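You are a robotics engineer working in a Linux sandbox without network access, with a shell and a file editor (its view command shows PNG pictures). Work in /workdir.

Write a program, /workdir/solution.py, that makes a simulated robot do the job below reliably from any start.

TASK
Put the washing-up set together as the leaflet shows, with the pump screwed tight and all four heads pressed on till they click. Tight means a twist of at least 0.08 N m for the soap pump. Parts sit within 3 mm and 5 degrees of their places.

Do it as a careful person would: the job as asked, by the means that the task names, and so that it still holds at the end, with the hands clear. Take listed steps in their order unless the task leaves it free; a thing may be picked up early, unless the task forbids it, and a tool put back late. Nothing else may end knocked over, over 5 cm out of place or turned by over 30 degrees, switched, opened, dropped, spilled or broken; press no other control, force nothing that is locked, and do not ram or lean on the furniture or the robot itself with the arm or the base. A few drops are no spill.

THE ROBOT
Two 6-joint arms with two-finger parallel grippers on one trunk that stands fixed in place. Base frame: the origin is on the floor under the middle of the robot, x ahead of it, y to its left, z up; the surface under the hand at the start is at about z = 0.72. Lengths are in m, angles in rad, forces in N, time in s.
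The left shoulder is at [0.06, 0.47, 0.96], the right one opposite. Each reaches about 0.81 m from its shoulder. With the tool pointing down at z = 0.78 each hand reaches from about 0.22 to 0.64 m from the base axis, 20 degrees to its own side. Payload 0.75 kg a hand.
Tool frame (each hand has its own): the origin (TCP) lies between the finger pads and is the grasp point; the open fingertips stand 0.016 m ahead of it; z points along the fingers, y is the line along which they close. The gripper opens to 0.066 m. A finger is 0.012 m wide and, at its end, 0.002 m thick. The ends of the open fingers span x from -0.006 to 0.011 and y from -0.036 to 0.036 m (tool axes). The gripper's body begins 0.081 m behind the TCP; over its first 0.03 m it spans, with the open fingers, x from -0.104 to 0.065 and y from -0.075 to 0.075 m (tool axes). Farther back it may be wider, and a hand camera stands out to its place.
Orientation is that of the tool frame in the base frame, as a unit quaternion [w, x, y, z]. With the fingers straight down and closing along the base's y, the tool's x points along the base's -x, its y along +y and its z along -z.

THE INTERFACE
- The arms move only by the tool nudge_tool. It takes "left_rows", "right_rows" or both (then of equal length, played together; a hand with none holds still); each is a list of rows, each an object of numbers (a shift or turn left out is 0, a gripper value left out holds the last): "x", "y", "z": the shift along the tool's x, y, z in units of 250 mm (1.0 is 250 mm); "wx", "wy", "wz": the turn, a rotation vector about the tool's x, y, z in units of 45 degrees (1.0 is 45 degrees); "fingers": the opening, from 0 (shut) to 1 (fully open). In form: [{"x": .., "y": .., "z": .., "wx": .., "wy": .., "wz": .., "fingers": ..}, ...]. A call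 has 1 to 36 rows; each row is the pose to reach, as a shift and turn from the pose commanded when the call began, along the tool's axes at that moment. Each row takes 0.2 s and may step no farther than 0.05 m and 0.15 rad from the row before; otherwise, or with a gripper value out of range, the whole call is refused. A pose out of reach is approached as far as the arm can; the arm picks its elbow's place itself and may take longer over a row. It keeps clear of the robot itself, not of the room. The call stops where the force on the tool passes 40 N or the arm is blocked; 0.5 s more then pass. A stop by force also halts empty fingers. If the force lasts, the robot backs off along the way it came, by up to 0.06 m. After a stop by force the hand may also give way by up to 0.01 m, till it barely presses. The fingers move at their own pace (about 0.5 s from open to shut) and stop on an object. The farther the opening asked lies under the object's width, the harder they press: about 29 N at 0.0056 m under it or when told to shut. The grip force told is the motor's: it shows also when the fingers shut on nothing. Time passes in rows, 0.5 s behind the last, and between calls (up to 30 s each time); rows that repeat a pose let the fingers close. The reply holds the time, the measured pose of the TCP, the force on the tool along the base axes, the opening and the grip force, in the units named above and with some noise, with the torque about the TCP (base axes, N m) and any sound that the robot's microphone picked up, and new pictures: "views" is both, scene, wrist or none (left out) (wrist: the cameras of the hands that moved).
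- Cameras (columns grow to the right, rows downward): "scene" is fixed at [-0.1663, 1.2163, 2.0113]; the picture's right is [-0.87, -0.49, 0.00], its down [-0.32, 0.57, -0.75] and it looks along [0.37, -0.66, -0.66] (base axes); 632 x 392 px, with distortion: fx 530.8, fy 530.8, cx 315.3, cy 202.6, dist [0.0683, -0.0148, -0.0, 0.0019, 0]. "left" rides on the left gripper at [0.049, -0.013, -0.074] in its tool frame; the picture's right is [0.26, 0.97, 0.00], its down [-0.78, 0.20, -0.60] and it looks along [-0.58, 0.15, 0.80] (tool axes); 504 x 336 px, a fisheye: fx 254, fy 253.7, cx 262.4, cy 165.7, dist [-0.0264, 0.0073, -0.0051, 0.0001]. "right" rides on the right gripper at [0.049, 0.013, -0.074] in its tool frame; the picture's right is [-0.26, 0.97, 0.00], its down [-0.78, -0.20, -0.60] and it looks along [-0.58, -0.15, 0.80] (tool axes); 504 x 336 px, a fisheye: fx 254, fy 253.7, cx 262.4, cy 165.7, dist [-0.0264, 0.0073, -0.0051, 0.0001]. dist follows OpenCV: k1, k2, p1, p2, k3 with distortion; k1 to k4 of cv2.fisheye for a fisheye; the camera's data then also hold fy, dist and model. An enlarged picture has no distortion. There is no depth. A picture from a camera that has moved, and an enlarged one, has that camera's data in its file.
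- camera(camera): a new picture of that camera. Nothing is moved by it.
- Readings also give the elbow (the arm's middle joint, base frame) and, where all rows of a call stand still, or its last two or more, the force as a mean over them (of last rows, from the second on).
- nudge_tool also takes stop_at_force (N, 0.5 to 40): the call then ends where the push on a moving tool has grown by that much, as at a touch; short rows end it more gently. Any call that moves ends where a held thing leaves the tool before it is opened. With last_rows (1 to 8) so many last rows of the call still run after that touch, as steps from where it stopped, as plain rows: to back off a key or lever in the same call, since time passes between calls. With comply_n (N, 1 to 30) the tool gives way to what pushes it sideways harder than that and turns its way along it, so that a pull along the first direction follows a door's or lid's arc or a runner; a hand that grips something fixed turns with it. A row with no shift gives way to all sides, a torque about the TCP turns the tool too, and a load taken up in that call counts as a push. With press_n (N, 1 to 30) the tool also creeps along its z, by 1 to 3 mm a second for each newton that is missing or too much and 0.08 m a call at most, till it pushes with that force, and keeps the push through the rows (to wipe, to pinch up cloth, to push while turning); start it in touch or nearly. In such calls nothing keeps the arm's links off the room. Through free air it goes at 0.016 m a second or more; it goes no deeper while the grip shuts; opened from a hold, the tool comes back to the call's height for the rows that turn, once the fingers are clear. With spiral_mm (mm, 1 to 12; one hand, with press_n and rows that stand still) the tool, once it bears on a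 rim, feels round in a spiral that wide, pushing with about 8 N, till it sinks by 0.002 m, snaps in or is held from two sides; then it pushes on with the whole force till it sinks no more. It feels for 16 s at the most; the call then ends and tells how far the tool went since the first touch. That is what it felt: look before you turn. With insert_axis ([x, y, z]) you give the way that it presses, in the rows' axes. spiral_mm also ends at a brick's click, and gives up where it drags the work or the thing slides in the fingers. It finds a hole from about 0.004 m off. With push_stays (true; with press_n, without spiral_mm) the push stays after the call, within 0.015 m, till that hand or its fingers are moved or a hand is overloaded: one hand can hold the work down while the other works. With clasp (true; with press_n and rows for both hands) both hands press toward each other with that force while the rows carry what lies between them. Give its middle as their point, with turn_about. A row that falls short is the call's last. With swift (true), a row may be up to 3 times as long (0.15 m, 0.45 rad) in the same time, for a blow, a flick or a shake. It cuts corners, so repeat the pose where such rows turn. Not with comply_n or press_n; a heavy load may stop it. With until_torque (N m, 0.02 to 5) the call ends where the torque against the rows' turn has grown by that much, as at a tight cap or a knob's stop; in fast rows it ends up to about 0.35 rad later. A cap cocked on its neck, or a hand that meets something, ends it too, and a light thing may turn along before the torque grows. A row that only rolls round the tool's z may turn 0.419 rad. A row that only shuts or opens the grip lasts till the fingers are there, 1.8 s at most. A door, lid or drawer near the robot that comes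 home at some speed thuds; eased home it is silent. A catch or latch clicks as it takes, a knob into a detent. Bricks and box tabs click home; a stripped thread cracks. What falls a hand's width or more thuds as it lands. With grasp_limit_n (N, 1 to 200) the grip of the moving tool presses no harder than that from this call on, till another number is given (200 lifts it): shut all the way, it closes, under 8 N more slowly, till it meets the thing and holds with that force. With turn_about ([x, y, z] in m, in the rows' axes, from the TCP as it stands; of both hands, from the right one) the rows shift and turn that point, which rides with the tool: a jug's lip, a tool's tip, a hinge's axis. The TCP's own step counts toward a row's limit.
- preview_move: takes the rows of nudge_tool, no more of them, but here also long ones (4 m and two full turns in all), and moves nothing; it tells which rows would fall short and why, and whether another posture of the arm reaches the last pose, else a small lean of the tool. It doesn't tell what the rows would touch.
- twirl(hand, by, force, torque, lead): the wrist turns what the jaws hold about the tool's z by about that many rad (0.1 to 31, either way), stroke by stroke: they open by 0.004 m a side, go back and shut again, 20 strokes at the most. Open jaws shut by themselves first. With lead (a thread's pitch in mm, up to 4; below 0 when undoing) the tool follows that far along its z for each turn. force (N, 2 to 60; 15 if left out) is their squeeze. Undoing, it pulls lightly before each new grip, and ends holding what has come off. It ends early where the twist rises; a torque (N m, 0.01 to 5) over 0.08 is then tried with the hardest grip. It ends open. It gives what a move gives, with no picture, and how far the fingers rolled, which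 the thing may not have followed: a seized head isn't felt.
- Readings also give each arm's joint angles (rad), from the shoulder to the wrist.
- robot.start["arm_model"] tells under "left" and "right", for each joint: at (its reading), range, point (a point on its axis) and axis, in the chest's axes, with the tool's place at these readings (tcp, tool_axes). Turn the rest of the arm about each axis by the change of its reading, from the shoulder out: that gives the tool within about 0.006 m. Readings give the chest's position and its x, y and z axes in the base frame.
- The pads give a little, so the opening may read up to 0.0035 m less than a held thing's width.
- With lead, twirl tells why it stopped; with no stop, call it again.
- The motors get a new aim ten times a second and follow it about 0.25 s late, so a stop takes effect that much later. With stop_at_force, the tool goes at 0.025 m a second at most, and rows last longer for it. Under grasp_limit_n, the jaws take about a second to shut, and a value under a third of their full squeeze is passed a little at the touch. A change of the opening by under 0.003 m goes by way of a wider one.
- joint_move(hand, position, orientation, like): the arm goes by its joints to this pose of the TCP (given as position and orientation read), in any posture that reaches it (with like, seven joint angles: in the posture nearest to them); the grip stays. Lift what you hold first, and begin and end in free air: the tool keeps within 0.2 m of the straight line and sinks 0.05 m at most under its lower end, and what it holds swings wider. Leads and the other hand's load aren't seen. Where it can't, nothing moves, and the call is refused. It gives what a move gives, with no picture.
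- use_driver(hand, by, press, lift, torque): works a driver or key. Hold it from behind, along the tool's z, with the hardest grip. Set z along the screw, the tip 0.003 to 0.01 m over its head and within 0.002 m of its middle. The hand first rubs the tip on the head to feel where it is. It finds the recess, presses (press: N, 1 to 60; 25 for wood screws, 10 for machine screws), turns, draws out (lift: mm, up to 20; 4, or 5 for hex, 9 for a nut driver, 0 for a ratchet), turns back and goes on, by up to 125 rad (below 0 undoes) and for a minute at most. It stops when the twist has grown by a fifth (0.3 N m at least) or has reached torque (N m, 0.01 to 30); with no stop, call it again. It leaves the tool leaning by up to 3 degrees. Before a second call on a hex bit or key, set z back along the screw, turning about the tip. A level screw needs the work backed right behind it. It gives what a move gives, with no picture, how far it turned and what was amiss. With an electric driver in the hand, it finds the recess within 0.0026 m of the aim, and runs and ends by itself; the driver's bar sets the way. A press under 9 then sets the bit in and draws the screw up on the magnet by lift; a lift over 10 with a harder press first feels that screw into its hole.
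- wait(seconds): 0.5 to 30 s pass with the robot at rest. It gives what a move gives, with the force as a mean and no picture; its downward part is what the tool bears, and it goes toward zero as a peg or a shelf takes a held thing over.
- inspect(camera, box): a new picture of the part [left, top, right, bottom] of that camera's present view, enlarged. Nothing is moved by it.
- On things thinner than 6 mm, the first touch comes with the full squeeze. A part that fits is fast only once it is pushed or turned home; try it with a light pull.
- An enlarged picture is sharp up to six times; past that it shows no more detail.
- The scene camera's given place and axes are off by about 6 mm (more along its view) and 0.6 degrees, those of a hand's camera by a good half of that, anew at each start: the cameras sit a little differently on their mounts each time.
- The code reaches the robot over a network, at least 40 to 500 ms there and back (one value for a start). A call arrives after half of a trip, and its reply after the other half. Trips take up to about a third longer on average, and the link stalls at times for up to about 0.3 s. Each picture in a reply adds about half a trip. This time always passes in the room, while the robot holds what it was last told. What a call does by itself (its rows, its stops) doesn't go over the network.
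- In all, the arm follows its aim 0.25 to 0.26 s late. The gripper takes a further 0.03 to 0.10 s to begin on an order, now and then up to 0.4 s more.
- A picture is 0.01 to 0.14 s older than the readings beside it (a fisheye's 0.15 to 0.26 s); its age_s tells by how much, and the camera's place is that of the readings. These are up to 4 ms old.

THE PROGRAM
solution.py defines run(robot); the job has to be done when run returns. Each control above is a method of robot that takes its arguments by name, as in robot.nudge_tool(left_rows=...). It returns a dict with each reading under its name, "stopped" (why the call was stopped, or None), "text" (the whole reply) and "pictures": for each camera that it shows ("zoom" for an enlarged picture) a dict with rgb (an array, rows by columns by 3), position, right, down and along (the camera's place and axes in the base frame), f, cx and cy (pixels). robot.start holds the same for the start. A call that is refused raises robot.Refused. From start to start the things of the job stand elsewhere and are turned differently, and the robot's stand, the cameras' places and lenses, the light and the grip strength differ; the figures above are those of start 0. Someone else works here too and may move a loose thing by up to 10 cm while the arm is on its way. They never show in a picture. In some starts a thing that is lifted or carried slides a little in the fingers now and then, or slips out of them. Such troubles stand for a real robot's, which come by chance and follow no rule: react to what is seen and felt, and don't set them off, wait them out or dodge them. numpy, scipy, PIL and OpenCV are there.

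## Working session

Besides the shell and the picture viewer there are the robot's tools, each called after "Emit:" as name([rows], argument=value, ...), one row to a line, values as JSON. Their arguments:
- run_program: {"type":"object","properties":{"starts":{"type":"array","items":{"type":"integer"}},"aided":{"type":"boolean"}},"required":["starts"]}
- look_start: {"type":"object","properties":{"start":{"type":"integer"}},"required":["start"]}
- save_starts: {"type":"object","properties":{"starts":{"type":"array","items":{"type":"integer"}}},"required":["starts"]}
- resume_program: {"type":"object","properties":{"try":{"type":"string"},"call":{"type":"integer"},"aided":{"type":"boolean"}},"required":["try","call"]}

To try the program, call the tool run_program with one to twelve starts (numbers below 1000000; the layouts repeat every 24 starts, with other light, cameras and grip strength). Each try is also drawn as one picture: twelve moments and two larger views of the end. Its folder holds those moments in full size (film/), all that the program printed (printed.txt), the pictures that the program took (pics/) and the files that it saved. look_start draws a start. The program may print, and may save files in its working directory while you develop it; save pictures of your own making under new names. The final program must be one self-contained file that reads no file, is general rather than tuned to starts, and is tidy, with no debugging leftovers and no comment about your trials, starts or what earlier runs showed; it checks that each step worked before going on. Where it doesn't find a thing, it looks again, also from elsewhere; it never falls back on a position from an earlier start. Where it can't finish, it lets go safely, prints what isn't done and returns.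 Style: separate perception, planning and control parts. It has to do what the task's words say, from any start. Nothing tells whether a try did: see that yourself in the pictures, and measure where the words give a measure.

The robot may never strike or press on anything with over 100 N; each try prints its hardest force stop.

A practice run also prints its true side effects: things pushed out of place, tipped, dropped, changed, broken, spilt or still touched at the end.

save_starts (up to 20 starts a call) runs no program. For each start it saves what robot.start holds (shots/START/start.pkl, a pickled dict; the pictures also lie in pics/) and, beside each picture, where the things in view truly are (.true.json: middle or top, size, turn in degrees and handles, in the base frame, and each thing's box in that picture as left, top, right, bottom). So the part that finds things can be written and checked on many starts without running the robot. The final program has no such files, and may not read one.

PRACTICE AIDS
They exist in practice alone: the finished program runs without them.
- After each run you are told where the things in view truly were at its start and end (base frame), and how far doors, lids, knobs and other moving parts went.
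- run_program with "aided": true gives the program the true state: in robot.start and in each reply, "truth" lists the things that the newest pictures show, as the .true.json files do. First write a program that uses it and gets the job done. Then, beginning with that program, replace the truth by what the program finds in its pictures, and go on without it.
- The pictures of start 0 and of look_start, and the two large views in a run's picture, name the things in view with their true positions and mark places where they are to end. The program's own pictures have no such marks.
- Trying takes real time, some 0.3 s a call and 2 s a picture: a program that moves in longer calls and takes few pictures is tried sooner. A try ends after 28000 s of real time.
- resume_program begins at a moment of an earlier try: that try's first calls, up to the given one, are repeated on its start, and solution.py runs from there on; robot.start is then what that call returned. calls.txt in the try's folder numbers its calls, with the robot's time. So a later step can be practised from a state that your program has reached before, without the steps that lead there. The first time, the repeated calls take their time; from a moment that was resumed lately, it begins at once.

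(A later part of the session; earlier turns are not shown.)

```bash
cd /workdir && cat src/g_world.py src/h_finding.py
```

```text
class World:
    """Where the arms truly are and where the things are, as far as it has been seen."""

    SLACK = spread(0.3, 0.08)
    SHAKE = spread(0.08, 0.03)
    LINK_ERRORS = (spread(3, (0.4, 0.4, 1.1)), spread(0.4, (0.12, 0.6, 0.12)), spread(0.4, (0.12, 0.7, 0.12)),
                   spread(0.4, (0.12, 0.12, 3)), spread(0.3, (0.12, 2, 0.12)), spread(0.7, (0.12, 0.12, 3)))

    def __init__(self, start):
        self.belief = Belief()
        self.known = set()
        self.readings, self.joints, self.openings, self.held = {}, {}, {}, {}
        for side, arm in ARMS.items():
            parent = None
            for k, error in enumerate(self.LINK_ERRORS):
                self.belief.place(f"{side} link {k}", parent, np.eye(4) if k else shift(*arm.shoulder), error)
                parent = f"{side} link {k}"
            self.belief.place(arm.tool, parent, np.eye(4), self.SLACK)
            self.belief.place(arm.camera, arm.tool, arm.mount, spread((3.5, 3, 4.5), 0.35))
        self.read(start)

    def read(self, reply):
        for side in ARMS:
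            w, x, y, z = reply[f"{side}_orientation"]
            self.set_reading(side, pose(Rotation.from_quat([x, y, z, w]).as_matrix(), reply[f"{side}_position"]))
            self.openings[side] = reply[f"{side}_gripper_width"]

    def set_reading(self, side, reading):
        arm = ARMS[side]
        joints = arm.solve(reading)
        way = norm(joints - self.joints.get(side, joints))
        self.readings[side], self.joints[side] = reading, joints
        for k, step in enumerate(arm.steps(joints)):
            self.belief.nodes[f"{side} link {k}"].onward = step
        self.belief.fade(arm.tool, np.exp(-way / 0.5), self.SLACK)

    def tool(self, side):
        return self.belief.pose(ARMS[side].tool)

    def mount(self, side):
        return self.belief.nodes[ARMS[side].camera].local

    def tool_at(self, side, joints):
        """Where the tool truly is at these joint readings."""
        tool = np.eye(4)
        for k, step in enumerate(ARMS[side].steps(joints)):
            tool = tool @ self.belief.nodes[f"{side} link {k}"].local @ step
        return tool @ self.belief.nodes[ARMS[side].tool].local

    def joints_for(self, side, tool):
        """What the joints read when the tool truly has this pose."""
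        arm, reading = ARMS[side], tool
        for _ in range(3):
            joints = arm.solve(reading)
            reading = arm.forward(joints) @ inverse(self.tool_at(side, joints)) @ tool
        return arm.solve(reading)

    def pose(self, part):
        return self.belief.pose(part.name)

    def middle(self, part):
        return apply(self.pose(part), part.shape.middle)

    def table_middle(self):
        """Midway between the boards; until they are seen, the walls are taken to be near."""
        if {BEECH, WALNUT} <= self.known:
            return (self.pose(BEECH) + self.pose(WALNUT))[:2, 3] / 2
        return np.array([0.55, 0.0])

    def on_table(self, points, margin=0.0):
        """Whether points are over the open table top."""
        x, y = np.moveaxis(points[..., :2] - self.table_middle(), -1, 0)
        by_leaflet = (x > LEAFLET_FOOT + 8 * MM - margin) & (np.abs(y) < LEAFLET_HALF_WIDTH + margin)
        return ((points[..., 0] > BASE_FRONT + margin) & (x < TABLE_BACK - margin)
                & (np.abs(y) < TABLE_HALF_WIDTH - margin) & ~by_leaflet)

    def floor(self, points):
        """The height of the table or board under points."""
        height = np.full(points.shape[:-1], TABLE)
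        for board in {BEECH, WALNUT} & self.known:
            local = apply(inverse(self.pose(board)), points)[..., :2]
            height += BOARD_THICKNESS * np.all(np.abs(local) < board.shape.corners.max(axis=0)[:2], axis=-1)
        return height

    def gap(self, part, at):
        """How far a part at this pose floats over the table or board."""
        points = apply(at, part.spots[0])
        return (points[:, 2] - self.floor(points)).min()

    def seated_pose(self, seat):
        """Where the part is to be; one that sits on the round pump faces as the holder does."""
        below = self.pose(seat.on)
        if seat.on is PUMP:
            below = pose(rot_between(UP, below[:3, 2]) @ rot_z(yaw_of(self.pose(HOLDER))), below[:3, 3])
        return below @ pose(rot_z(seat.turn * DEG), np.array(seat.place) * MM)

    def put(self, part, local, covariance, parent=None):
        self.belief.place(part.name, parent, local, covariance)
        self.known.add(part)

    def shapes(self, without=()):
        return [(part.shape, self.pose(part)) for part in THINGS if part in self.known and part not in without]

    def hands(self):
        return [item for side, arm in ARMS.items() for item in arm.hand_shapes(self.tool(side), self.openings[side])]


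class Eyes:
    """Takes pictures with the hands' cameras and brings the world's poses in line with them."""

    WIDE = (140, 0, 385, 245)

    def __init__(self, robot, world):
        self.robot, self.world = robot, world
        self.lenses = {side: robot.start["pictures"][side] for side in ARMS}
        self.offsets = {side: [] for side in ARMS}

    def shoot(self, side, box):
        picture = self.robot.inspect(camera=side, box=[int(edge) for edge in box])["pictures"]["zoom"]
        world, arm = self.world, ARMS[side]
        reading = camera_pose(picture) @ inverse(arm.mount)
        self.offsets[side].append(world.readings[side][:3, 3] - reading[:3, 3])
        world.set_reading(side, shift(*np.median(self.offsets[side], axis=0)) @ reading)
        world.belief.place("picture", arm.camera, np.eye(4), world.SHAKE)
        return View(picture, world.belief.pose("picture"), world.hands())

    def box_around(self, side, points, margin):
        """The part of the fisheye's picture that holds the points, with a margin in metres."""
        lens = self.lenses[side]
        local = apply(inverse(self.world.belief.pose(ARMS[side].camera)), points)
        pixels = unit(local[:, :2]) * angle_between(local, UP)[:, None] * lens["f"] + [lens["cx"], lens["cy"]]
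        low, high = pixels.min(axis=0), pixels.max(axis=0)
        half = np.clip((high - low).max() / 2 + margin / norm(local, axis=1).mean() * lens["f"], 55, 150)
        centre = np.clip((low + high) / 2, half, np.array(lens["rgb"].shape[1::-1]) - 1 - half)
        return np.r_[centre - half, centre + half]

    def follow(self, view, name, shape, blockers, least):
        """Match a shape in the newest view; a good match corrects the belief."""
        belief = self.world.belief
        fit = Matcher([view], shape, belief.pose(name), belief.doubt(name, "picture"), blockers).fit()
        if fit.quality >= least:
            belief.measure(name, "picture", fit.twist, fit.information)
            view.pose, view.hands = belief.pose("picture"), self.world.hands()
        return fit

    def track(self, view, part, least=0.4):
        return self.follow(view, part.name, part.shape, self.world.shapes([part]), least).quality >= least

    def track_fingers(self, view, side):
        hands, view.hands = view.hands, []
        if self.follow(view, ARMS[side].tool, OPEN_FINGERTIPS, [], 0.4).quality < 0.4:
            view.hands = hands

    def look(self, side, *parts, focus=None):
        """Take a picture of the parts and say of each whether it was where it was expected."""
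        world = self.world
        if focus is None:
            focus = np.vstack([apply(world.pose(part), part.shape.corners) for part in parts])
        doubt = max(np.trace(world.belief.doubt(part.name, ARMS[side].camera)[:3, :3]) for part in parts)
        view = self.shoot(side, self.box_around(side, focus, 8 * MM + 1.5 * np.sqrt(doubt)))
        return [self.track(view, part) for part in parts]


def in_the_way(eye, target, radius, shapes):
    """Those shapes that may hide something within the radius of the target."""
    near = []
    for shape, at in shapes:
        middle = apply(at, shape.middle) - eye
        along = np.clip(middle @ unit(target - eye), 0, norm(target - eye))
        if norm(middle - along * unit(target - eye)) < radius + shape.radius:
            near.append((shape, at))
    return near


def colour_agreement(sights, part, at, shifts=np.zeros((1, 3))):
    """How well the views show the part's colours at a pose, after each of the shifts."""
    points, normals, colours = (values[::3] for values in part.spots)
    points, normals = apply(at, points), normals @ at[:3, :3].T
    found = {}
    for view, blockers in sights:
        seen = np.sum(normals * unit(view.eye - points), axis=1) > 0.3
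        seen[seen] = view.shows(points[seen], [(part.shape, at)] + blockers)
        for colour in set(colours[seen]):
            pixels = view.project(points[seen & (colours == colour)] + shifts[:, None])[0]
            found.setdefault(colour, []).append(sample(view.likeness(colour), pixels, 3))
    found = [np.hstack(values) for values in found.values()]
    weights = np.sqrt([values.shape[1] for values in found])
    logs = sum((w * np.log(values.mean(axis=1) + 0.02) for w, values in zip(weights, found)), np.full(len(shifts), -2.0))
    return np.exp(logs / (weights.sum() + 0.5))


class Finder:
    """Searches views for a part whose place is unknown: first by colour, then by shape."""

    CELL = 6 * MM
    SURE, LIKELY = 0.55, 0.42
    FLAT = spread((3, 3, 1), (0.4, 0.4, 6)), 1.0
    LEANING = spread(3, 6), 0.9
    UNCALIBRATED = spread((8, 8, 4), (1, 1, 2)), 1.0

    def __init__(self, world, views):
        self.world, self.views = world, views

    def find(self, part, near=None, reach=0.15, most_views=4):
        """The best pose for the part and its score."""
        others, best = self.world.shapes([part]), (None, 0.0)
        for spot in self._spots(part, near, reach):
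            sights = self._sights(part, spot, others)[:most_views]
            for guess in self._guesses(part, spot, sights) if sights else ():
                best = max(best, *self._fits(part, guess, sights), key=lambda found: found[1])
            if best[1] > self.SURE:
                break
        self._free_memory()
        return best

    def _spots(self, part, near, reach, count=5):
        """Places at which the views agree on the part's colours, the best first."""
        world, grid = self.world, self._grid(self.CELL)
        heights = {round(apply(part.resting(rest, 0, UP), part.mark)[2] / 0.015) * 0.015 for rest in part.rests}
        grids = np.stack([grid + UP * (height + 4 * MM) for height in heights])
        covers = world.shapes([part, STAND, BEECH, WALNUT])
        points, _, colours = part.spots
        size = np.sqrt(points[np.isin(colours, list(part.telling_colours))].var(axis=0).mean())
        votes, voters = np.zeros((2,) + grids.shape[:-1], np.float32)
        for view in self.views:
            sigma = np.clip(0.6 * size * view.focal / (view.eye[2] - TABLE) / 3, 1, 12)
            mask = view.uncovered(view.hands) * (0.25 + 0.75 * view.uncovered(covers))
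            likeness = np.max([view.likeness(colour) for colour in part.telling_colours], axis=0)
            share, weight = blur(likeness * mask, sigma), blur(mask, sigma)
            found = sample(np.dstack([np.sqrt(share * weight), weight]), view.project(grids)[0], 3)
            votes, voters = votes + found[..., 0], voters + found[..., 1]
        evidence = votes / (voters + 0.5) * world.on_table(grid)
        if STAND in world.known and part is not STAND:
            evidence[:, np.all(np.abs(apply(inverse(world.pose(STAND)), grid)[..., :2]) < (0.103, 0.073), axis=-1)] *= 0.5
        for other in world.known & set(LOOSE) - {part}:
            evidence *= norm((grid - apply(world.pose(other), other.mark))[..., :2], axis=-1) > 0.55 * other.shape.radius
        if near is not None:
            evidence *= norm((grid - near)[..., :2], axis=-1) < reach
        for _ in range(count):
            best = np.unravel_index(evidence.argmax(), evidence.shape)
            if evidence[best] > 0.12:
                yield grids[best]
            evidence *= norm((grid - grids[best])[..., :2], axis=-1) > 1.5 * size + 12 * MM

    def _sights(self, part, spot, others):
        """The views that show a spot, the best first, each with what may be in its way."""
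        probes = spot + 0.7 * part.shape.radius * np.vstack([np.zeros(3), rot_z(np.arange(8) * np.pi / 4)[:, 0]])
        rated = []
        for view in self.views:
            if view.frames(probes).any():
                blockers = in_the_way(view.eye, spot, 1.5 * part.shape.radius, others)
                share = view.shows(probes, blockers).mean()
                if share > 0.3:
                    rated.append((share - norm(view.eye - spot), view, blockers))
        return [(view, blockers) for _, view, blockers in sorted(rated, key=lambda item: -item[0])]

    def _guesses(self, part, spot, sights, count=3):
        """The resting poses about a spot that suit the views best."""
        step = 1.2 * MM + 0.035 * part.shape.radius
        twists = np.zeros((121, 6))
        twists[:, :2] = np.mgrid[-5:6, -5:6].reshape(2, -1).T * step
        floor, rated = self.world.floor(spot), []
        for rarity, rest in enumerate(part.rests):
            fold = part.fold if rest[0] in (0, 180) else 1
            turns = int(np.clip(np.ceil(part.shape.radius * 5 / step), 24, 36)) // fold if fold else 1
            for yaw in np.arange(turns) * 2 * np.pi / turns / max(fold, 1):
                at = part.resting(rest, yaw, spot, floor)
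                score = 0.6 * colour_agreement(sights[:3], part, at, twists[:, :3])
                for view, blockers in sights[:3]:
                    outline = Outline(view, part.shape, at, blockers, 150)
                    if len(outline.index) > 5:
                        width = min((3, 6, 12), key=lambda w: abs(np.log(w / (step * outline.scale))))
                        score += outline.score(twists, width, 50) / len(sights[:3])
                rated.append((score.max() - 0.02 * rarity, moved(at, twists[score.argmax()])))
        rated.sort(key=lambda item: -item[0])
        chosen = []
        for score, at in rated:
            if score > 0.8 * rated[0][0] and all(norm(twist_between(at, other)[3:]) > 25 * DEG for other in chosen):
                chosen.append(at)
        return [shift(z=self.world.floor(apply(at, part.mark)) - floor) @ at for at in chosen[:count]]

    def _fits(self, part, guess, sights):
        """The guess fitted to the views, once lying flat and once free to lean, with scores."""
        views = [view for view, _ in sights]
        blockers = list({id(shape): (shape, at) for _, near in sights for shape, at in near}.values())
        about = carry_twist(apply(guess, part.mark), guess[:3, 3])
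        for covariance, trust in (self.FLAT, self.LEANING) if part in LOOSE else (self.UNCALIBRATED,):
            fit = Matcher(views, part.shape, guess, about @ covariance @ about.T, blockers).fit()
            score = trust * fit.quality * (0.3 + 0.7 * np.sqrt(colour_agreement(sights, part, fit.pose)[0]))
            yield fit.pose, score * self._plausibility(part, fit.pose)

    def _plausibility(self, part, at):
        """A loose part neither floats nor sinks in, and does not share its place with another."""
        if part not in LOOSE:
            return 1.0
        world, middle = self.world, apply(at, part.shape.middle)
        alone = all(norm(world.middle(other) - middle) > 15 * MM for other in world.known & set(LOOSE) - {part})
        return alone / (1 + (world.gap(part, at) / 0.02) ** 2)

    def find_board(self, board):
        """The boards lie square to the table and are redder than it."""
        grid = self._grid(self.CELL / 2) + UP * (TABLE + BOARD_THICKNESS)
        total = sum(sample(np.dstack([view.looks[..., 1].clip(-0.1, 0.05), np.ones_like(view.looks[..., 1])])
                           * view.uncovered(view.hands + self.world.shapes())[..., None], view.project(grid)[0], 3)
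                    for view in self.views)
        size = np.ptp(board.shape.corners, axis=0)[1::-1]
        inner, edge, outer = (cv2.boxFilter(total, -1, tuple(((size + more) / self.CELL).astype(int) * 2 + 1),
                                            normalize=False) for more in (-0.03, 0, 0.03))
        inside, outside = (band[..., 0] / (band[..., 1] + 1) for band in (edge - inner, outer - edge))
        contrast = (inside - outside) * self.world.on_table(grid, 0.03) * ((edge - inner)[..., 1] > 1500)
        best = None, 0.0
        for _ in range(3):
            spot = grid[np.unravel_index(contrast.argmax(), contrast.shape)]
            contrast *= norm(grid - spot, axis=-1) > 0.1
            sights = self._sights(board, spot, [])[:5]
            best = max(best, *self._fits(board, shift(*spot[:2], TABLE), sights), key=lambda found: found[1])
            self._free_memory()
        return best

    def _free_memory(self):
        for view in self.views:
            view.free_memory()

    @staticmethod
    def _grid(cell):
        return np.moveaxis(np.mgrid[0.15:0.95:cell, -0.7:0.7:cell, 0:1][..., 0], 0, -1)
```

```bash
cd /workdir && cat src/i_routes.py src/j_grasps.py
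```

```text
# ======================================================================================
# Planning: free room, routes, viewpoints and grasps
# ======================================================================================

class Relief:
    """The heights of the table and of all on it, for telling how much room points have."""

    CELL = 2 * MM
    CORNER = np.array([0.0, -0.9])
    CELLS = (520, 860)
    RADII = np.array([0, 2, 4, 8, 12, 20, 30, 44]) * MM

    def __init__(self, world, without=()):
        heights = np.full(self.CELLS, TABLE, np.float32)
        x, y = (self.CORNER[k] + self.CELL * np.arange(self.CELLS[k]) for k in (0, 1))
        heights[x < BASE_FRONT] = BASE_TOP
        x, y = x - world.table_middle()[0], y - world.table_middle()[1]
        heights[:, np.abs(y) < LEAFLET_HALF_WIDTH] += np.clip(LEAFLET_SLOPE * (x - LEAFLET_FOOT), 0, 0.28)[:, None]
        heights[x > TABLE_BACK] = heights[:, y < -TABLE_HALF_WIDTH] = TABLE + 1
        for part in world.known - set(without) - set(world.held.values()):
            points = apply(world.pose(part), part.cloud)
            np.maximum.at(heights, self.cells(points), points[:, 2].astype(np.float32))
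        sizes = np.round(2 * self.RADII / self.CELL).astype(int) + 1
        self.layers = np.dstack([cv2.dilate(heights, cv2.getStructuringElement(cv2.MORPH_ELLIPSE, (n, n))) for n in sizes])

    @classmethod
    def cells(cls, points):
        cells = np.clip(((points[..., :2] - cls.CORNER) / cls.CELL).astype(int), 0, np.array(cls.CELLS) - 1)
        return cells[..., 0], cells[..., 1]

    def heights(self, points):
        return self.layers[self.cells(points) + (0,)]

    def room(self, points):
        """Each point's distance from the relief, up to the largest radius; negative inside it."""
        above = points[..., 2:].astype(np.float32) - self.layers[self.cells(points)]
        beside = np.hypot(np.maximum(above[..., 1:], 0), self.RADII[:-1].astype(np.float32)).min(axis=-1)
        return np.minimum(np.minimum(above[..., 0], beside), self.RADII[-1])


def spread_points(poses, points):
    """The points at each pose of a stack."""
    return points @ np.swapaxes(poses[..., :3, :3], -1, -2) + poses[..., None, :3, 3]


@lru_cache(64)
def finger_points(opening):
    sections = np.array(FINGER_SECTIONS, float)
    points = []
    for z in (16, 12, 8, 3, -2, -8, -15, -22, -32, -44, -54):
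        x0, x1, inner, outer = (np.interp(z, sections[:, 0], sections[:, k]) for k in range(1, 5))
        points += [(x, sign * (y + opening / MM / 2), z)
                   for x in (x0, (x0 + x1) / 2, x1) for y in (inner, outer) for sign in (-1, 1)]
    return np.array(points) * MM


class Bulk:
    """Points that stand for a hand and its load in the tool frame, each with a radius."""

    def __init__(self, side, opening, load=np.zeros((0, 3))):
        groups = ((finger_points(opening), 0), (ARMS[side].body_points, 10 * MM), (load, 2 * MM))
        self.points = np.vstack([points for points, _ in groups])
        self.radii = np.concatenate([np.full(len(points), radius) for points, radius in groups])

    @classmethod
    def of(cls, world, side):
        if side not in world.held:
            return cls(side, FULL_OPENING)
        part = world.held[side]
        return cls(side, world.openings[side], apply(inverse(world.tool(side)) @ world.pose(part), part.spots[0][::3]))

    def room(self, relief, tools):
        return (relief.room(spread_points(tools, self.points)) - self.radii).min(axis=-1)


HAND_BALLS = np.array([(2, 0, 0, 42), (3, 0, -45, 58), (3, 55, -80, 30), (3, -55, -80, 30), (48, 0, -86, 30),
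                       (-78, 0, -107, 45), (0, 0, -125, 50), (0, 0, -195, 55)]) * MM


def arm_balls(side, tools):
    """Centres and radii of balls that cover the hand and the forearm at each tool pose."""
    arm = ARMS[side]
    waist, upper = arm.steps(arm.solve(tools))[:2]
    elbow = (waist @ upper)[..., None, :3, 3] + arm.shoulder
    hand = spread_points(tools, HAND_BALLS[:, :3])
    share = np.linspace(0, 0.8, 5)[:, None]
    forearm = elbow * (1 - share) + hand[..., -1:, :] * share
    return np.concatenate([hand, forearm], axis=-2), np.r_[HAND_BALLS[:, 3], np.full(5, 55 * MM)]


def room_between_arms(side, tools, other_tool):
    centres, radii = arm_balls(side, tools)
    others, _ = arm_balls(OTHER[side], other_tool)
    return (norm(centres[..., None, :] - others, axis=-1) - radii[:, None] - radii).min(axis=(-1, -2))


def joint_path(side, corners):
    """Joint angles along straight joint moves, in steps that one row can take."""
    arm, path = ARMS[side], []
    for a, b in zip(corners, corners[1:]):
        poses = arm.forward(np.linspace(a, b, 21))
        way = norm(np.diff(poses[:, :3, 3], axis=0), axis=1).max()
        turn = norm(rot_vector(poses[1:, :3, :3] @ np.swapaxes(poses[:-1, :3, :3], 1, 2)), axis=1).max()
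        count = int(np.ceil(max(20 * way / 0.044, 20 * turn / 0.135, np.abs(b - a).max() / 0.25)))
        path.extend(np.linspace(a, b, count + 1)[1:])
    return np.array(path or corners[-1:])


CRUISING = TABLE + 0.125        # over any loose part, wherever it may have been put meanwhile


def plan_route(world, relief, side, goal):
    """Joint angles along the lowest way to a tool pose that keeps the hand and its load clear of things."""
    arm, bulk = ARMS[side], Bulk.of(world, side)
    ends = np.array([world.joints[side], world.joints_for(side, goal)])
    tools = world.tool_at(side, ends)
    places, room = tools[:, :3, 3], bulk.room(relief, tools)
    reach = norm(places[:, :2] - arm.shoulder[:2], axis=1)
    best = -np.inf, None
    for height in [0, *(places[:, 2].max() + np.array([0, 0.025, 0.05, 0.08, 0.12, 0.16, 0.22]))]:
        raised = ends.copy()
        raised[:, 1] -= np.minimum(np.maximum(height - places[:, 2], 0) / reach, 0.7)
        corners = [ends[0], *raised, ends[1]]
        way = world.tool_at(side, np.vstack([np.linspace(a, b, n) for a, b, n in zip(corners, corners[1:], (6, 30, 6))]))
        wanted = (room - 3 * MM + 0.25 * norm(way[:, None, :3, 3] - places, axis=2)).min(axis=1)
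        spare = (bulk.room(relief, way) - np.minimum(wanted, 28 * MM)).min()
        midway = norm(way[:, None, :2, 3] - places[:, :2], axis=2).min(axis=1) > 0.06
        spare = spread_points(way[midway], bulk.points)[..., 2].min(initial=CRUISING + spare) - CRUISING
        if spare > best[0]:
            best = spare, corners
        if spare > -1e-6:
            break
    return joint_path(side, best[1])


def viewing_pose(world, side, target, sight, distance, roll=0.0, raised=17 * DEG):
    """Tool poses that look along the sight lines at a target, which shows above the fingertips."""
    mount = world.mount(side)
    ahead = mount[:3, :3] @ [0, -np.sin(raised), np.cos(raised)]
    outward = target - ARMS[side].shoulder
    heading, pitch = np.arctan2(sight[..., 1], sight[..., 0]), angle_between(sight, -UP)
    facing = rot_z(heading) @ rot_y(-pitch) @ rot_z(np.arctan2(outward[1], outward[0]) - heading + roll)
    rotation = facing @ rot_y(np.pi) @ rot_between(ahead, UP)
    return pose(rotation, target - sight * np.asarray(distance)[..., None] - rotation @ mount[:3, 3])


def sight_line(heading, pitch):
    """The direction that leans by pitch from straight down toward the heading."""
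    return np.stack([np.sin(pitch) * np.cos(heading), np.sin(pitch) * np.sin(heading), -np.cos(pitch)], axis=-1)


def plan_view(world, relief, side, points, blockers, distance, liking, other_tools=()):
    """A tool pose, clear of the other arm's poses too, that shows the points; liking rates sight lines and rolls."""
    arm, target = ARMS[side], points.mean(axis=0)
    heading, pitch, roll, stretch = (a.ravel() for a in np.meshgrid(
        np.arange(0, 360, 15) * DEG, np.arange(5, 80, 10) * DEG, np.arange(-90, 91, 30) * DEG, (1, 1.25, 1.6)))
    sight = sight_line(heading, pitch)
    tools = viewing_pose(world, side, target, sight, distance * stretch, roll)
    joints = arm.solve(tools)
    cost = (stretch - 1 - liking(sight, roll) + 0.08 * np.abs(joints - world.joints[side]).max(axis=1)
            + 0.1 * np.abs(joints[:, 3]) + np.where(arm.ease(joints) > 0.12, 0, np.inf))
    order = np.argsort(cost)[:min(900, np.isfinite(cost).sum())]
    free = ((Bulk.of(world, side).room(relief, tools[order]) > 25 * MM)
            & (arm.ease(world.joints_for(side, tools[order])) > 0.03))
    for other_tool in (world.tool(OTHER[side]), *other_tools):
        free &= room_between_arms(side, tools[order], other_tool) > 20 * MM
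    best = np.inf, None
    for k in order[free][:150]:
        if cost[k] >= best[0]:
            break
        hidden = 1 - in_sight(target - sight[k] * distance * stretch[k], points, blockers).mean()
        if cost[k] + 2 * hidden < best[0]:
            best = cost[k] + 2 * hidden, tools[k]
    return best[1]


def survey_poses(world, side):
    """Tool poses whose pictures cover this arm's side of the table, from the outside inward."""
    arm, poses = ARMS[side], []
    targets = ((-0.15, 0.68), (-0.2, 0.5), (-0.15, 0.33), (0.17, 0.5), (0.12, 0.68), (0.4, 0.68),
               (0.55, 0.5), (0.45, 0.33), (1.0, 0.36), (0.92, 0.53), (0.68, 0.68))
    for k, (heading, radius) in enumerate(targets):
        target, eye = (arm.shoulder * [1, 1, 0] + rot_z(arm.sign * turn) @ [out, 0, z] for turn, out, z in (
            (heading, radius, TABLE + 0.02), (max(heading, 0.08), 0.06 + 0.6 * radius, TABLE + 0.33)))
        poses.append(viewing_pose(world, side, target, unit(target - eye), norm(target - eye),
                                  (-1) ** k * 14 * DEG, 10 * DEG))
    return poses


@dataclass
class Grasp:
    hold: np.ndarray        # the tool's pose in the part's frame
    width: float
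    back: float             # how far the tool has to back off to be clear of the part
    cost: float
    firm: bool

    @property
    def opening(self):
        return min(self.width + 14 * MM, FULL_OPENING)

    def at(self, hold):
        return Grasp(hold, self.width, self.back, self.cost, self.firm)


@lru_cache(None)
def grasps_of(part):
    grasps = []
    for pinch in part.pinches:
        between = pose(rot_z(pinch.turn * DEG), np.array([pinch.x, pinch.y, pinch.height]) * MM)
        for angle, roll in itertools.product(range(pinch.angles[0], pinch.angles[1] + 1, 10), (0, np.pi)):
            hold = between @ pose(rot_y(np.pi + angle * DEG) @ rot_z(roll)) @ shift(*-PINCH_POINT)
            points = apply(inverse(hold), part.spots[0])
            near = (np.abs(points[:, 0]) < 20 * MM) & (np.abs(points[:, 1]) < 40 * MM)
            grasps.append(Grasp(hold, pinch.width * MM, 28 * MM - points[near, 2].min(), pinch.cost, pinch.firm))
    return grasps


def posture_cost(side, joints):
    """Stretched elbows, straight wrists and joints near their ends work badly."""
    ease, q = ARMS[side].ease(joints), np.moveaxis(joints, -1, 0)
    shortfalls = (1.1 - q[2]) / 0.55, (0.6 - q[4]) / 0.4, (0.25 - ease) / 0.3
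    cost = sum(np.maximum(s, 0) ** 2 for s in shortfalls) + 0.05 * q[3] ** 2 + 0.03 * q[5] ** 2
    return np.where(ease > 0.04, cost, np.inf)


@lru_cache(None)
def hand_cloud(side, millimetres):
    shapes = ARMS[side].hand_shapes(np.eye(4), millimetres * MM)
    return [apply(at, shape.scatter(500)[0]) for shape, at in shapes]


def hands_clear(giver, given, taken):
    """Whether both hands can be on the part, and can come and go along their own axes."""
    relative = inverse(given.hold) @ taken.hold
    if relative[2, 2] > 0.1 or norm(apply(relative, PINCH_POINT) - PINCH_POINT) < 15 * MM:
        return False
    own = hand_cloud(giver, round(given.width / MM)) + hand_cloud(giver, round(given.opening / MM))
    tree = cKDTree(np.vstack(own))
    return all(np.isinf(tree.query(apply(relative @ shift(z=-back), points), distance_upper_bound=room)[0]).all()
               for opening, back in ((taken.width, 0), (taken.opening, 0), (taken.opening, 15 * MM))
               for points, room in zip(hand_cloud(OTHER[giver], round(opening / MM)), (7 * MM, 7 * MM, 30 * MM)))


MEETING_POSES = pose(Rotation.random(900, random_state=0).as_matrix(),
                     np.tile([(0.38, 0, 1.02), (0.36, 0.1, 1.02), (0.36, -0.1, 1.02)], (300, 1)))


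@dataclass
class Step:
    """A planned move of one hand, with the cost of it and of all that follows."""
    cost: float = np.inf
    side: str = None
    grasp: Grasp = None
    at: np.ndarray = None   # the part's pose


def cheapest(steps):
    return min(steps, key=lambda step: step.cost, default=Step())


class GraspPlanner:
    """Finds how to bring a part to one of its goal poses: in one hand, or passed to the other."""

    PASSING = 1.3
    LIFT = 40 * MM

    def __init__(self, world, part, goals, rise, exact=True):
        self.world, self.part, self.rise, self.exact = world, part, rise, exact
        self.relief = Relief(world, [part])
        self.goals = (np.array(goals)[:, None] @ part.symmetries).reshape(-1, 4, 4)

    def _best(self, side, grasp, poses, rise, opening):
        """The best of a part's poses for having it in this grasp there, coming from above or going up."""
        tools = poses @ grasp.hold
        cost = posture_cost(side, ARMS[side].solve(tools)) + np.where(tools[:, 2, 2] > 0.05, np.inf, 0)
        some = np.argsort(cost)[:min(14, np.isfinite(cost).sum())]
        if not len(some):
            return Step()
        tools = tools[some]
        ways = np.stack([tools, tools @ shift(z=-grasp.back / 2), tools @ shift(z=-grasp.back), shift(z=rise) @ tools])
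        room = Bulk(side, opening).room(self.relief, ways[:3]).min(axis=0)
        cost = (np.array([1, 0.01, 0.2, 0.3]) @ posture_cost(side, self.world.joints_for(side, ways))
                + np.where(room > 1 * MM, 2.5 * np.exp(-room / (3.5 * MM)), np.inf) + 0.8 * (1 + tools[:, 2, 2]))
        return Step(cost.min(), side, grasp, poses[some[cost.argmin()]])

    def placing(self, side, grasp):
        if self.exact and not grasp.firm:
            return Step()
        return self._best(side, grasp, self.goals, self.rise, min(grasp.width + 8 * MM, FULL_OPENING))

    @cached_property
    def placings(self):
        return {side: [self.placing(side, grasp) for grasp in grasps_of(self.part)] for side in ARMS}

    def passing(self, giver, given, worst=np.inf):
        """How and where the other hand best takes the part over."""
        taker, best = OTHER[giver], Step(worst)
        symmetries = self.part.symmetries if self.part.fold else self.part.symmetries[::3]
        tools = MEETING_POSES
        own = 0.5 * posture_cost(giver, ARMS[giver].solve(tools))
        tools, own = tools[own < 0.4], own[own < 0.4]
        for placing in sorted(self.placings[taker], key=lambda step: step.cost + (step.grasp.cost if step.grasp else 0)):
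            onward = self.PASSING + placing.cost + (placing.grasp.cost if placing.grasp else 0)
            if not onward + 0.2 < best.cost:
                break
            for symmetry in symmetries:
                taken = placing.grasp.at(symmetry @ placing.grasp.hold)
                if hands_clear(giver, given, taken):
                    best = cheapest([best, self._meeting(giver, given, taken, tools, own + onward)])
        return best if best.side else Step()

    def _meeting(self, giver, given, taken, tools, cost):
        taker, poses = OTHER[giver], tools @ inverse(given.hold)
        others = poses @ taken.hold
        cost = cost + 0.3 * (1 + given.hold[:3, 2] @ taken.hold[:3, 2]) + sum(
            0.25 * posture_cost(side, ARMS[side].solve(at @ shift(z=-back)))
            for side, at, back in ((taker, others, 0), (taker, others, taken.back + 0.05), (giver, tools, given.back + 0.03)))
        for k in np.argsort(cost)[:5]:
            if all(Bulk(side, FULL_OPENING).room(self.relief, at) > 25 * MM
                   and ARMS[side].ease(self.world.joints_for(side, at)) > 0.1
                   for side, at in ((giver, tools[k]), (taker, others[k]))):
                return Step(cost[k], taker, taken, poses[k])
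        return Step()

    def picking(self, lift=LIFT, may_pass=True):
        """How best to take the part from where it lies."""
        poses = self.world.pose(self.part) @ self.part.symmetries
        picks = [(self._best(side, grasp, poses, lift, grasp.opening), placing)
                 for side in ARMS for grasp, placing in zip(grasps_of(self.part), self.placings[side])]
        picks = sorted(((pick.cost + pick.grasp.cost, pick, placing) for pick, placing in picks if pick.cost < np.inf),
                       key=lambda item: item[0])
        best = cheapest(Step(cost + placing.cost, pick.side, pick.grasp, pick.at) for cost, pick, placing in picks)
        for cost, pick, _ in picks[:24] if may_pass else ():
            passing = self.passing(pick.side, pick.grasp, best.cost - cost)
            best = cheapest([best, Step(cost + passing.cost, pick.side, pick.grasp, pick.at)])
        return best


def footprint_distance(at, part, points):
    """How far points lie beside the rectangle under an upright part."""
    beyond = np.abs(apply(inverse(at), points)[..., :2]) - part.shape.corners.max(axis=0)[:2]
    return norm(np.maximum(beyond, 0), axis=-1)


def stand_way(world, goal):
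    """The stand's poses on a straight slide to a place."""
    at = world.pose(STAND)
    return [shift(*share * (goal - at[:2, 3])) @ at for share in np.linspace(0, 1, 8)]


def in_stands_way(world, goal, things, margin):
    way = stand_way(world, goal)
    found = []
    for part in things:
        if part in world.known:
            points = apply(world.pose(part), part.shape.edge_points[::5])
            distances = [footprint_distance(at, STAND, points).min() for at in way]
            if min(distances) < min(margin, distances[0] - 1 * MM) or distances[0] == 0 and part in LOOSE:
                found.append(part)
    return found


def stand_cost(world, place):
    """How awkward the work would be with the stand at a place."""
    at = pose(world.pose(STAND)[:3, :3], (*place, TABLE))
    holder, sockets = (apply(at, np.array(points) * MM)[:, :2] for points in (
        [(-39, -27, 0), (28, -27, 0)], [(-65, 45, 0), (65, 45, 0)]))
    limits = (("left", holder, 0.535), ("right", holder, 0.6), ("left", sockets, 0.63), ("right", sockets, 0.59))
    return sum((max(norm(points - ARMS[side].shoulder[:2], axis=1).max() - most, 0) / 0.03) ** 2
               for side, points, most in limits)


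def plan_stand(world):
    """Where to slide the stand so that both arms reach all its seats, and what that saves."""
    here = world.pose(STAND)[:2, 3]
    near_edge = here[0] - apply(world.pose(STAND), STAND.shape.corners)[:, 0].min()
    places = np.mgrid[BASE_FRONT + near_edge + 0.04:0.5:0.015, -0.12:0.12:0.015].reshape(2, -1).T
    costs = np.array([stand_cost(world, place) + 0.8 + 3 * norm(place - here) for place in places])
    best = stand_cost(world, here), here
    for k in np.argsort(costs):
        if costs[k] < best[0] and not in_stands_way(world, places[k], (BEECH, WALNUT), 12 * MM):
            cost = costs[k] + 0.7 * len(in_stands_way(world, places[k], LOOSE, 28 * MM))
            best = min(best, (cost, places[k]), key=lambda item: item[0])
    return best[1]


def free_places(world, part, keep_clear, count=3):
    """Upright poses on open, level spots near each arm, away from the given poses of the stand."""
    grid = np.mgrid[0.26:0.6:0.02, -0.54:0.55:0.02, 0:1].reshape(3, -1).T
    radius = norm(part.shape.corners[:, :2], axis=1).max()
    rim = grid[:, None] + np.vstack([k * (radius + 6 * MM) * rot_z(np.arange(12) * 30 * DEG)[:, 0] for k in (0.4, 1)])
    floor = world.floor(rim)
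    rim[..., 2] = floor + 0.05
    room = Relief(world, [part]).layers[Relief.cells(rim)][..., -1].max(axis=1) < TABLE + BOARD_THICKNESS + 3 * MM
    good = room & (np.ptp(floor, axis=1) == 0) & world.on_table(grid, radius + 0.04)
    for at in keep_clear:
        good &= footprint_distance(at, STAND, grid) > radius + 0.06
    poses = []
    for arm in ARMS.values():
        cost = np.abs(norm((grid - arm.shoulder)[:, :2], axis=1) - 0.44) + 0.15 * np.abs(grid[:, 1])
        for k in [k for k in np.argsort(cost) if good[k]][:3 * count:3]:
            yaws = np.arange(0, 360 / part.fold, 30) * DEG if part.fold else [0]
            poses += [pose(rot_z(yaw), (*grid[k, :2], floor[k, 0])) for yaw in yaws]
    return poses
```

```bash
cd /workdir && cat src/k_motion.py dev/harness.py dev/x0.py dev/x1.py dev/n2.py dev/p1.py dev/fake.py show.py
```

```text
# ======================================================================================
# Control: moving the arms
# ======================================================================================

class Trouble(Exception):
    """A step did not go as planned."""


class Servo:
    """Turns wanted joint angles into aims. A soft joint sags, and friction holds it back."""

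    FRICTION = np.array([0.08, 0.55, 0.25, 0.06, 0.13, 0.1]) * DEG
    REVERSAL_GAIN = 6

    def __init__(self, joints):
        self.sag = np.array([0.1, -0.4, 0.0, -0.3, -0.2, 0.1]) * DEG
        self.restart(joints)

    def restart(self, joints):
        """The robot has set its aim to where the arm is."""
        self.wanted = self.aim = joints
        self.lead, self.push = np.zeros((2, 6))

    def aim_for(self, joints):
        self.lead = np.clip(self.lead + self.REVERSAL_GAIN * (joints - self.wanted), -self.FRICTION, self.FRICTION)
        self.wanted = joints
        return joints + self.sag + self.lead + self.push

    def learn(self, joints):
        """The present aim has brought the joints here."""
        self.sag = np.clip(self.sag + wrap(self.wanted - joints), -4 * DEG, 4 * DEG)
        self.wanted = joints


class Motion:
    """Moves the tools to true poses."""

    ROWS = 36

    def __init__(self, robot, world):
        self.robot, self.world = robot, world
        self.reply = robot.start
        self.servos = {side: Servo(world.joints[side]) for side in ARMS}

    def take(self, reply):
        self.reply = reply
        self.world.read(reply)

    def _aims(self, side, path):
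        """Aims for a path of joint angles, with steps that are too long for a row divided."""
        servo = self.servos[side]
        aims = [servo.aim]
        for joints in path:
            aim = servo.aim_for(joints)
            step = twist_between(*ARMS[side].forward([aims[-1], aim]))
            aims.extend(np.linspace(aims[-1], aim, int(max(norm(step[:3]) / 0.048, norm(step[3:]) / 0.145)) + 2)[1:])
        return aims[1:]

    def _rows(self, side, aims, opening):
        arm, rows = ARMS[side], []
        for step in inverse(arm.forward(self.servos[side].aim)) @ arm.forward(aims):
            values = np.r_[step[:3, 3] / 0.25, rot_vector(step[:3, :3]) / (45 * DEG)]
            rows.append(dict(zip(("x", "y", "z", "wx", "wy", "wz"), values.tolist())))
            if opening is not None:
                rows[-1]["fingers"] = float(np.clip(opening / FULL_OPENING, 0, 1))
        return rows

    def play(self, paths, opening=None, **options):
        """Send each arm along its path of joint angles."""
        paths = {side: self._aims(side, path) for side, path in paths.items()}
        count = max(len(path) for path in paths.values())
        for first in range(0, count, self.ROWS):
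            rows = range(first, min(first + self.ROWS, count))
            aims = {side: [path[min(k, len(path) - 1)] for k in rows] for side, path in paths.items()}
            self.take(self.robot.nudge_tool(**options, **{f"{s}_rows": self._rows(s, aims[s], opening) for s in aims}))
            cut_short = self.reply["stopped"]
            for side, servo in ((side, self.servos[side]) for side in aims):
                servo.aim = aims[side][-1]
                if self.reply["stopped"] or f"{side} hand out of reach" in self.reply["text"]:
                    servo.restart(self.world.joints[side])
                    cut_short = cut_short or "out of reach"
            if cut_short:
                raise Trouble(f"a move ended early: {cut_short}")

    def travel(self, goals, opening=None):
        """Bring tools to their goals through free air; an empty hand that is in the way gives way."""
        world = self.world
        relief = Relief(world)
        paths = {side: plan_route(world, relief, side, goal) for side, goal in goals.items()}
        for side, path in paths.items():
            other = OTHER[side]
            if other not in goals and other not in world.held and \
                    room_between_arms(side, world.tool_at(side, path), world.tool(other)).min() < 10 * MM:
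                self.park(other)
        self.play({side: [*path, path[-1]] for side, path in paths.items()}, opening)
        for side in goals:
            self.learn(side)

    def park(self, *sides):
        relief = Relief(self.world)
        self.play({side: plan_route(self.world, relief, side, ARMS[side].forward(ARMS[side].PARKED)) for side in sides})

    def learn(self, side, apart_from=np.zeros(3), point=np.zeros(3)):
        """Put the tool's miss down to sag, apart from a point's miss along a direction."""
        world, servo = self.world, self.servos[side]
        tool = world.tool(side)
        miss = apply(world.tool_at(side, servo.wanted), point) - apply(tool, point)
        servo.learn(world.joints_for(side, shift(*apart_from * (miss @ apart_from)) @ tool))

    def line(self, side, goal, pace=15 * MM, opening=None, **options):
        """Move a tool straight to a pose, by at most pace in each row."""
        start = self.world.tool_at(side, self.servos[side].wanted)
        way = twist_between(start, goal)
        count = int(max(norm(way[:3]) / pace, norm(way[3:]) / 0.1)) + 1
        tools = np.array([moved(start, way * k / count) for k in range(1, count + 1)])
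        self.play({side: self.world.joints_for(side, tools)}, opening, **options)

    def grip(self, side, opening, rows=3, **options):
        self.play({side: [self.servos[side].wanted] * rows}, opening, **options)

    def miss(self, side, goal, point):
        """The way from a point that rides with the tool to where the goal pose has it."""
        return apply(goal, point) - apply(self.world.tool(side), point)

    def settle(self, side, goal, point, axis, within, rounds=6):
        """In free air, correct the tool till a point on it is close to its goal, above all across the axis."""
        for _ in range(rounds):
            self.learn(side)
            miss = self.miss(side, goal, point)
            if norm(miss - 0.7 * axis * (miss @ axis)) < within and \
                    norm(twist_between(self.world.tool(side), goal)[3:]) < within / 0.06:
                return
            self.line(side, goal)
        self.learn(side)


# ---------------------------------------------------------------- dev harness
import pickle, time, traceback, copy
cv2.setNumThreads(1)
np.set_printoptions(precision=2, suppress=True, linewidth=200)
LOG = []; NOTES = []; T0 = time.time()
def note(*a):
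    NOTES.append(f"[{REC.n if 'REC' in globals() else 0}] " + ' '.join(str(np.round(x, 2)) if isinstance(x, (float, np.floating, np.ndarray)) else str(x) for x in a))
def tw(t): return np.r_[t[:3] / MM, t[3:] / DEG]
class Recorder:
    def __init__(s, robot):
        s.robot = robot; s.start = robot.start; s.Refused = robot.Refused; s.n = 0; s.truth = {}; s.spent = 0
        s.keep('start', {}, robot.start)
    def keep(s, name, kw, r):
        r2 = dict(r); r2['pictures'] = {k: {a: b for a, b in p.items() if a != 'rgb'} for k, p in (r.get('pictures') or {}).items()}
        LOG.append(('call', s.n, name, kw, r2))
        seen = {}
        for t in r.get('truth') or []: seen.setdefault(t['name'], []).append(t)
        for k, v in seen.items():
            if len(v) >= len(s.truth.get(k, [])): s.truth[k] = v
        extra = [l for l in r.get('text', '').split('\n') if not l.startswith(('left_', 'right_', 'time_s', 'chest', 'left joints', 'right joints'))]
        if name not in ('inspect', 'start') and (extra or r.get('stopped')): note('TEXT', name, r.get('stopped'), extra)
    def __getattr__(s, name):
        def call(**kw):
            t = time.time(); r = getattr(s.robot, name)(**kw); s.spent += time.time() - t
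            s.n += 1; s.keep(name, kw, r); return r
        return call
SHAPE_NAMES = {id(p.shape): p.name for p in THINGS}
SHAPE_NAMES.update({id(FINGERS[1]): 'f+', id(FINGERS[-1]): 'f-', id(OPEN_FINGERTIPS): 'tips', **{id(a.body): s for s, a in ARMS.items()}})
def named(l): return [(SHAPE_NAMES[id(s)], p.astype(np.float32)) for s, p in l]
_follow = Eyes.follow
def follow(self, view, name, shape, blockers, *a, **k):
    b = self.world.belief
    e = dict(n=REC.n, name=name, shape=SHAPE_NAMES[id(shape)], cam=view.pose, guess=b.pose(name), cov=b.doubt(name, 'picture'), hands=named(view.hands), blockers=named(blockers), side=b.nodes['picture'].parent.split()[0])
    fit = _follow(self, view, name, shape, blockers, *a, **k)
    e.update(pose=fit.pose, q=fit.quality, after=b.pose(name), cam2=view.pose, joints=dict(self.world.joints), info=fit.information, twist=fit.twist); LOG.append(('fit', e))
    note('  see', e['side'][0], name, 'q', fit.quality, 'sur', fit.surprise, 'd', tw(twist_between(e['guess'], fit.pose)), 'sd', tw(np.sqrt(np.diag(e['cov']))).round(1))
    return fit
Eyes.follow = follow
TRUE_NAMES = {'stand': 'stone sink stand', 'holder': 'white sponge holder', 'divider 1': 'green divider', 'divider 2': 'green divider', 'dispenser': 'green soap dispenser', 'pump': 'soap pump', 'pump head': 'pump head', 'blue block': 'blue scouring block', 'pink block': 'pink sponge block', 'teal head': 'teal bottle brush head', 'orange head': 'orange pot brush head', 'purple head': 'purple sponge head', 'beech board': 'beech drying board', 'walnut board': 'walnut drying board', **{c + ' handle': c + ' tipped brush handle' for c in SOCKETS}}
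def true_entry(part, truth=None):
    l = sorted((truth or REC.truth).get(TRUE_NAMES[part.name], []), key=lambda t: t['centre'][0])
    return (l[-1] if part.name == 'divider 2' else l[0]) if l else None
def true_upright(part):
    t = true_entry(part)
    if 'board' in part.name: return shift(*t['centre'][:2], TABLE)
    P = pose(rot_z(t['yaw'] * DEG), t['centre']) @ shift(*-part.shape.middle)
    if part is STAND: P[2, 3] = TABLE
    return P
def run(robot):
    global REC
    REC = Recorder(robot)
    try: main(REC)
    except Exception: note(traceback.format_exc()); print(traceback.format_exc()[-600:])
    finally:
        pickle.dump(LOG, open('log.pkl', 'wb')); open('notes.txt', 'w').write('\n'.join(NOTES) + '\n')
        print('calls', REC.n, 'real', round(time.time() - T0), 'in calls', round(REC.spent), 'cpu', round(time.process_time()))
def survey_goal(w, side, x, y, roll):
    t = np.array([x, y, TABLE + .02]); o = t - ARMS[side].shoulder
    tools = viewing_pose(w, side, t, sight_line(np.arctan2(o[1], o[0]), np.arange(10, 70, 4) * DEG), 0.33, roll * DEG, 10 * DEG)
    return tools[np.argmax(ARMS[side].ease(tools) > 0.25)]
def calibrate(w, e, m, n=6):
    w.put(STAND, true_upright(STAND), spread((8, 8, 0.1), (0.02, 0.02, 3)))
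    for side in ARMS:
        t = w.middle(STAND); o = t - ARMS[side].shoulder; h = np.arctan2(o[1], o[0])
        for k, (dh, p, r, d) in enumerate(((0, 15, 0, .3), (40, 45, 0, .26), (0, 20, 75, .24), (0, 55, 0, .25), (0, 20, -75, .24), (-40, 45, 0, .26))[:n]):
            want = sight_line(h + dh * DEG, p * DEG)
            g = plan_view(w, Relief(w), side, apply(w.pose(STAND), STAND.spots[0][::20]), [], d, lambda s, roll: -3 * angle_between(s, want) - np.abs(roll - r * DEG))
            m.travel({side: g})
            if k < 2: e.track_fingers(e.shoot(side, (130, 60, 395, 280)), side)
            e.look(side, STAND)
        m.park(side)
def main(robot):
    w = World(robot.start); e = Eyes(robot, w); m = Motion(robot, w)
    for l, r in zip(survey_poses(w, 'left'), survey_poses(w, 'right')[::-1]):
        note(ARMS['left'].solve(l), ARMS['right'].solve(r))
        m.travel({'left': l, 'right': r})
        for side in ARMS: e.shoot(side, e.WIDE)
    for p in THINGS:
        if true_entry(p): w.put(p, true_upright(p), spread(3, 2))
    calibrate(w, e, m)
exec(open('/workdir/dev/off.py').read())
def surveyed(name):
    R=Run(name);P=Replay(R);P.w.put(STAND,true_upright(STAND),spread((8,8,.1),(.02,.02,3)));V=[]
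    for n in R.shots[:22]:
        v=P.goto(n);V.append((v,P.side,P.w.joints[P.side]))
    for e in R.fits:
        v=P.goto(e['n'])
        P.e.track(v,STAND) if e['name']=='stand' else P.e.track_fingers(v,P.side)
    for v,s,q in V:
        T=P.w.tool_at(s,q);v.pose=T@P.w.mount(s);v.hands=ARMS[s].hand_shapes(T,FULL_OPENING);v.side=s;v.joints=q
    return R,P,[v for v,_,_ in V]
def ortho(V,z,x0=.1,x1=.95,y0=-.8,y1=.7,c=.001):
    X,Y=np.meshgrid(np.arange(x1,x0,-c),np.arange(y1,y0,-c),indexing='ij');Pn=np.dstack([X,Y,X*0+z]);out=np.zeros(X.shape+(3,),np.uint8);best=np.zeros(X.shape)
    for v in V:
        g=np.stack(np.meshgrid(np.arange(4,504,8.),np.arange(4,504,8.)),-1);m=in_sight(v.eye,v.eye+v.ray(g.reshape(-1,2))*.3,v.hands).reshape(63,63)
        m=cv2.resize(cv2.erode(m.astype(np.float32),np.ones((3,3))),(504,504))
        u,d=v.project(Pn);u=np.clip(u,-9,999);s=(sample(m,u)>.99)*(-unit(Pn-v.eye)[...,2]);k=s>best;best[k]=s[k];out[k]=sample(bright(v.rgb),u)[k]
    for x in np.arange(.1,.95,.1): r=int(round((x1-x)/c));out[r:r+1,::6]=255;cv2.putText(out,f'{x:.1f}',(0,r),0,.5,(0,255,255))
    for y in np.arange(-.7,.7,.1): r=int(round((y1-y)/c));out[::6,r:r+1]=255;cv2.putText(out,f'{y:.1f}',(r,12),0,.5,(0,255,255))
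    return out
if __name__=='__main__':
    R,P,V=surveyed('013_start19');a=ortho(V,.725);b=ortho(V,.83,.1,.3);c=ortho(V,.78,.1,.3)
    cv2.imwrite('/workdir/tmp/a.png',np.vstack([a,b,c]))
"plan whole jobs on labelled layouts"
exec(open('/workdir/dev/d3.py').read().split("\nif __name__")[0])
def desc(st): 
    T=st.at@st.grasp.hold;p=apply(st.grasp.hold,PINCH_POINT)/MM
    return f"{st.side[0]} z{p[2]:.0f} a{angle_between(st.grasp.hold[:3,2],-UP)/DEG:.0f} t{angle_between(T[:3,2],-UP)/DEG:.0f}"
def go(w,part,goals,rise,exact):
    t=time.time();P=GraspPlanner(w,part,goals,rise,exact);a=P.picking()
    if a.cost==np.inf: return f"{part.name}: NONE",goals[0]
    b=P.placing(a.side,a.grasp);c=P.passing(a.side,a.grasp,b.cost);s=desc(a)
    if c.side: b=P.placing(c.side,c.grasp);s+=' >>'
    return (f"{part.name}: {a.cost:.1f} {s} > {desc(b)} {time.time()-t:.0f}s" if a.cost>1.3 or not exact else ''),b.at
for name in list(D)[int(sys.argv[1])::2]:
    w=World(Run(name).calls[0][2]);t0=time.time()
    for k,P in L[name].items(): w.put(PART[k],P,spread(1,1))
    g=plan_stand(w);out=[];print(name,w.pose(STAND)[:2,3],'->',g,round(stand_cost(w,g),1))
    for part in in_stands_way(w,g,LOOSE,28*MM):
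        s,at=go(w,part,free_places(w,part,stand_way(w,g)),.03,False);out.append('['+s+']');w.put(part,at,spread(1,1))
    w.put(STAND,stand_way(w,g)[-1],spread(1,1))
    for seat in LEAFLET:
        s,at=go(w,seat.part,[w.seated_pose(seat)],(seat.depth+10)*MM,True);out.append(s);w.put(seat.part,w.seated_pose(seat),spread(1,1))
    print('   ',' | '.join(o for o in out if o),round(time.time()-t0),flush=True)
"""kinematic stand-in robot with blank pictures, to catch crashes"""
import sys,pickle,os;sys.path.insert(0,'/workdir')
import solution as S,numpy as np
from scipy.spatial.transform import Rotation
class Fake:
    class Refused(Exception):pass
    def __init__(s,run):
        s.start=pickle.load(open(f'/workdir/shots/{run}/start.pkl','rb'));s.P=dict(S.World(s.start).readings);s.w={h:.066 for h in s.P}
        import json,glob;s.start['truth']=json.load(open(f'/workdir/shots/{run}/pics/000_scene.true.json'))['things']
    def reply(s):
        r={k:v for k,v in s.start.items() if k!='pictures'};r['stopped']=None;r['text']=''
        for h,P in s.P.items():
            q=Rotation.from_matrix(P[:3,:3]).as_quat();r[h+'_orientation']=q[[3,0,1,2]];r[h+'_position']=P[:3,3];r[h+'_gripper_width']=s.w[h]
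        return r
    def nudge_tool(s,**k):
        for h in s.P:
            P0=s.P[h]
            for row in k.get(h+'_rows',[]):
                P=P0@S.pose(S.rot(np.array([row['wx'],row['wy'],row['wz']])*np.pi/4),np.array([row['x'],row['y'],row['z']])*.25)
                t=S.twist_between(s.P[h],P);assert S.norm(t[:3])<=.05 and S.norm(t[3:])<=.15,t
                s.P[h]=P;s.w[h]=row.get('fingers',s.w[h]/.066)*.066
        return s.reply()
    def inspect(s,camera,box):
        C=s.P[camera]@S.ARMS[camera].mount
        return dict(pictures=dict(zoom=dict(rgb=np.full((504,504,3),99,np.uint8),f=480,cx=252,cy=340,position=C[:3,3],right=C[:3,0],down=C[:3,1],along=C[:3,2])))
os.chdir('/workdir/tmp');S.run(Fake(sys.argv[1]))
exec(open('/workdir/dev/off.py').read())
R=Run(sys.argv[1]);cols=int(sys.argv[2]);sc=float(sys.argv[3]);N=[]
for a in sys.argv[4:]:
    lo,_,hi=a.partition('-');N+=[n for n in R.shots if int(lo)<=n<=int(hi or lo)]
mont([shot(R,n,max(sc,1)) for n in N],'/workdir/tmp/a.png',cols,min(sc,1))
```

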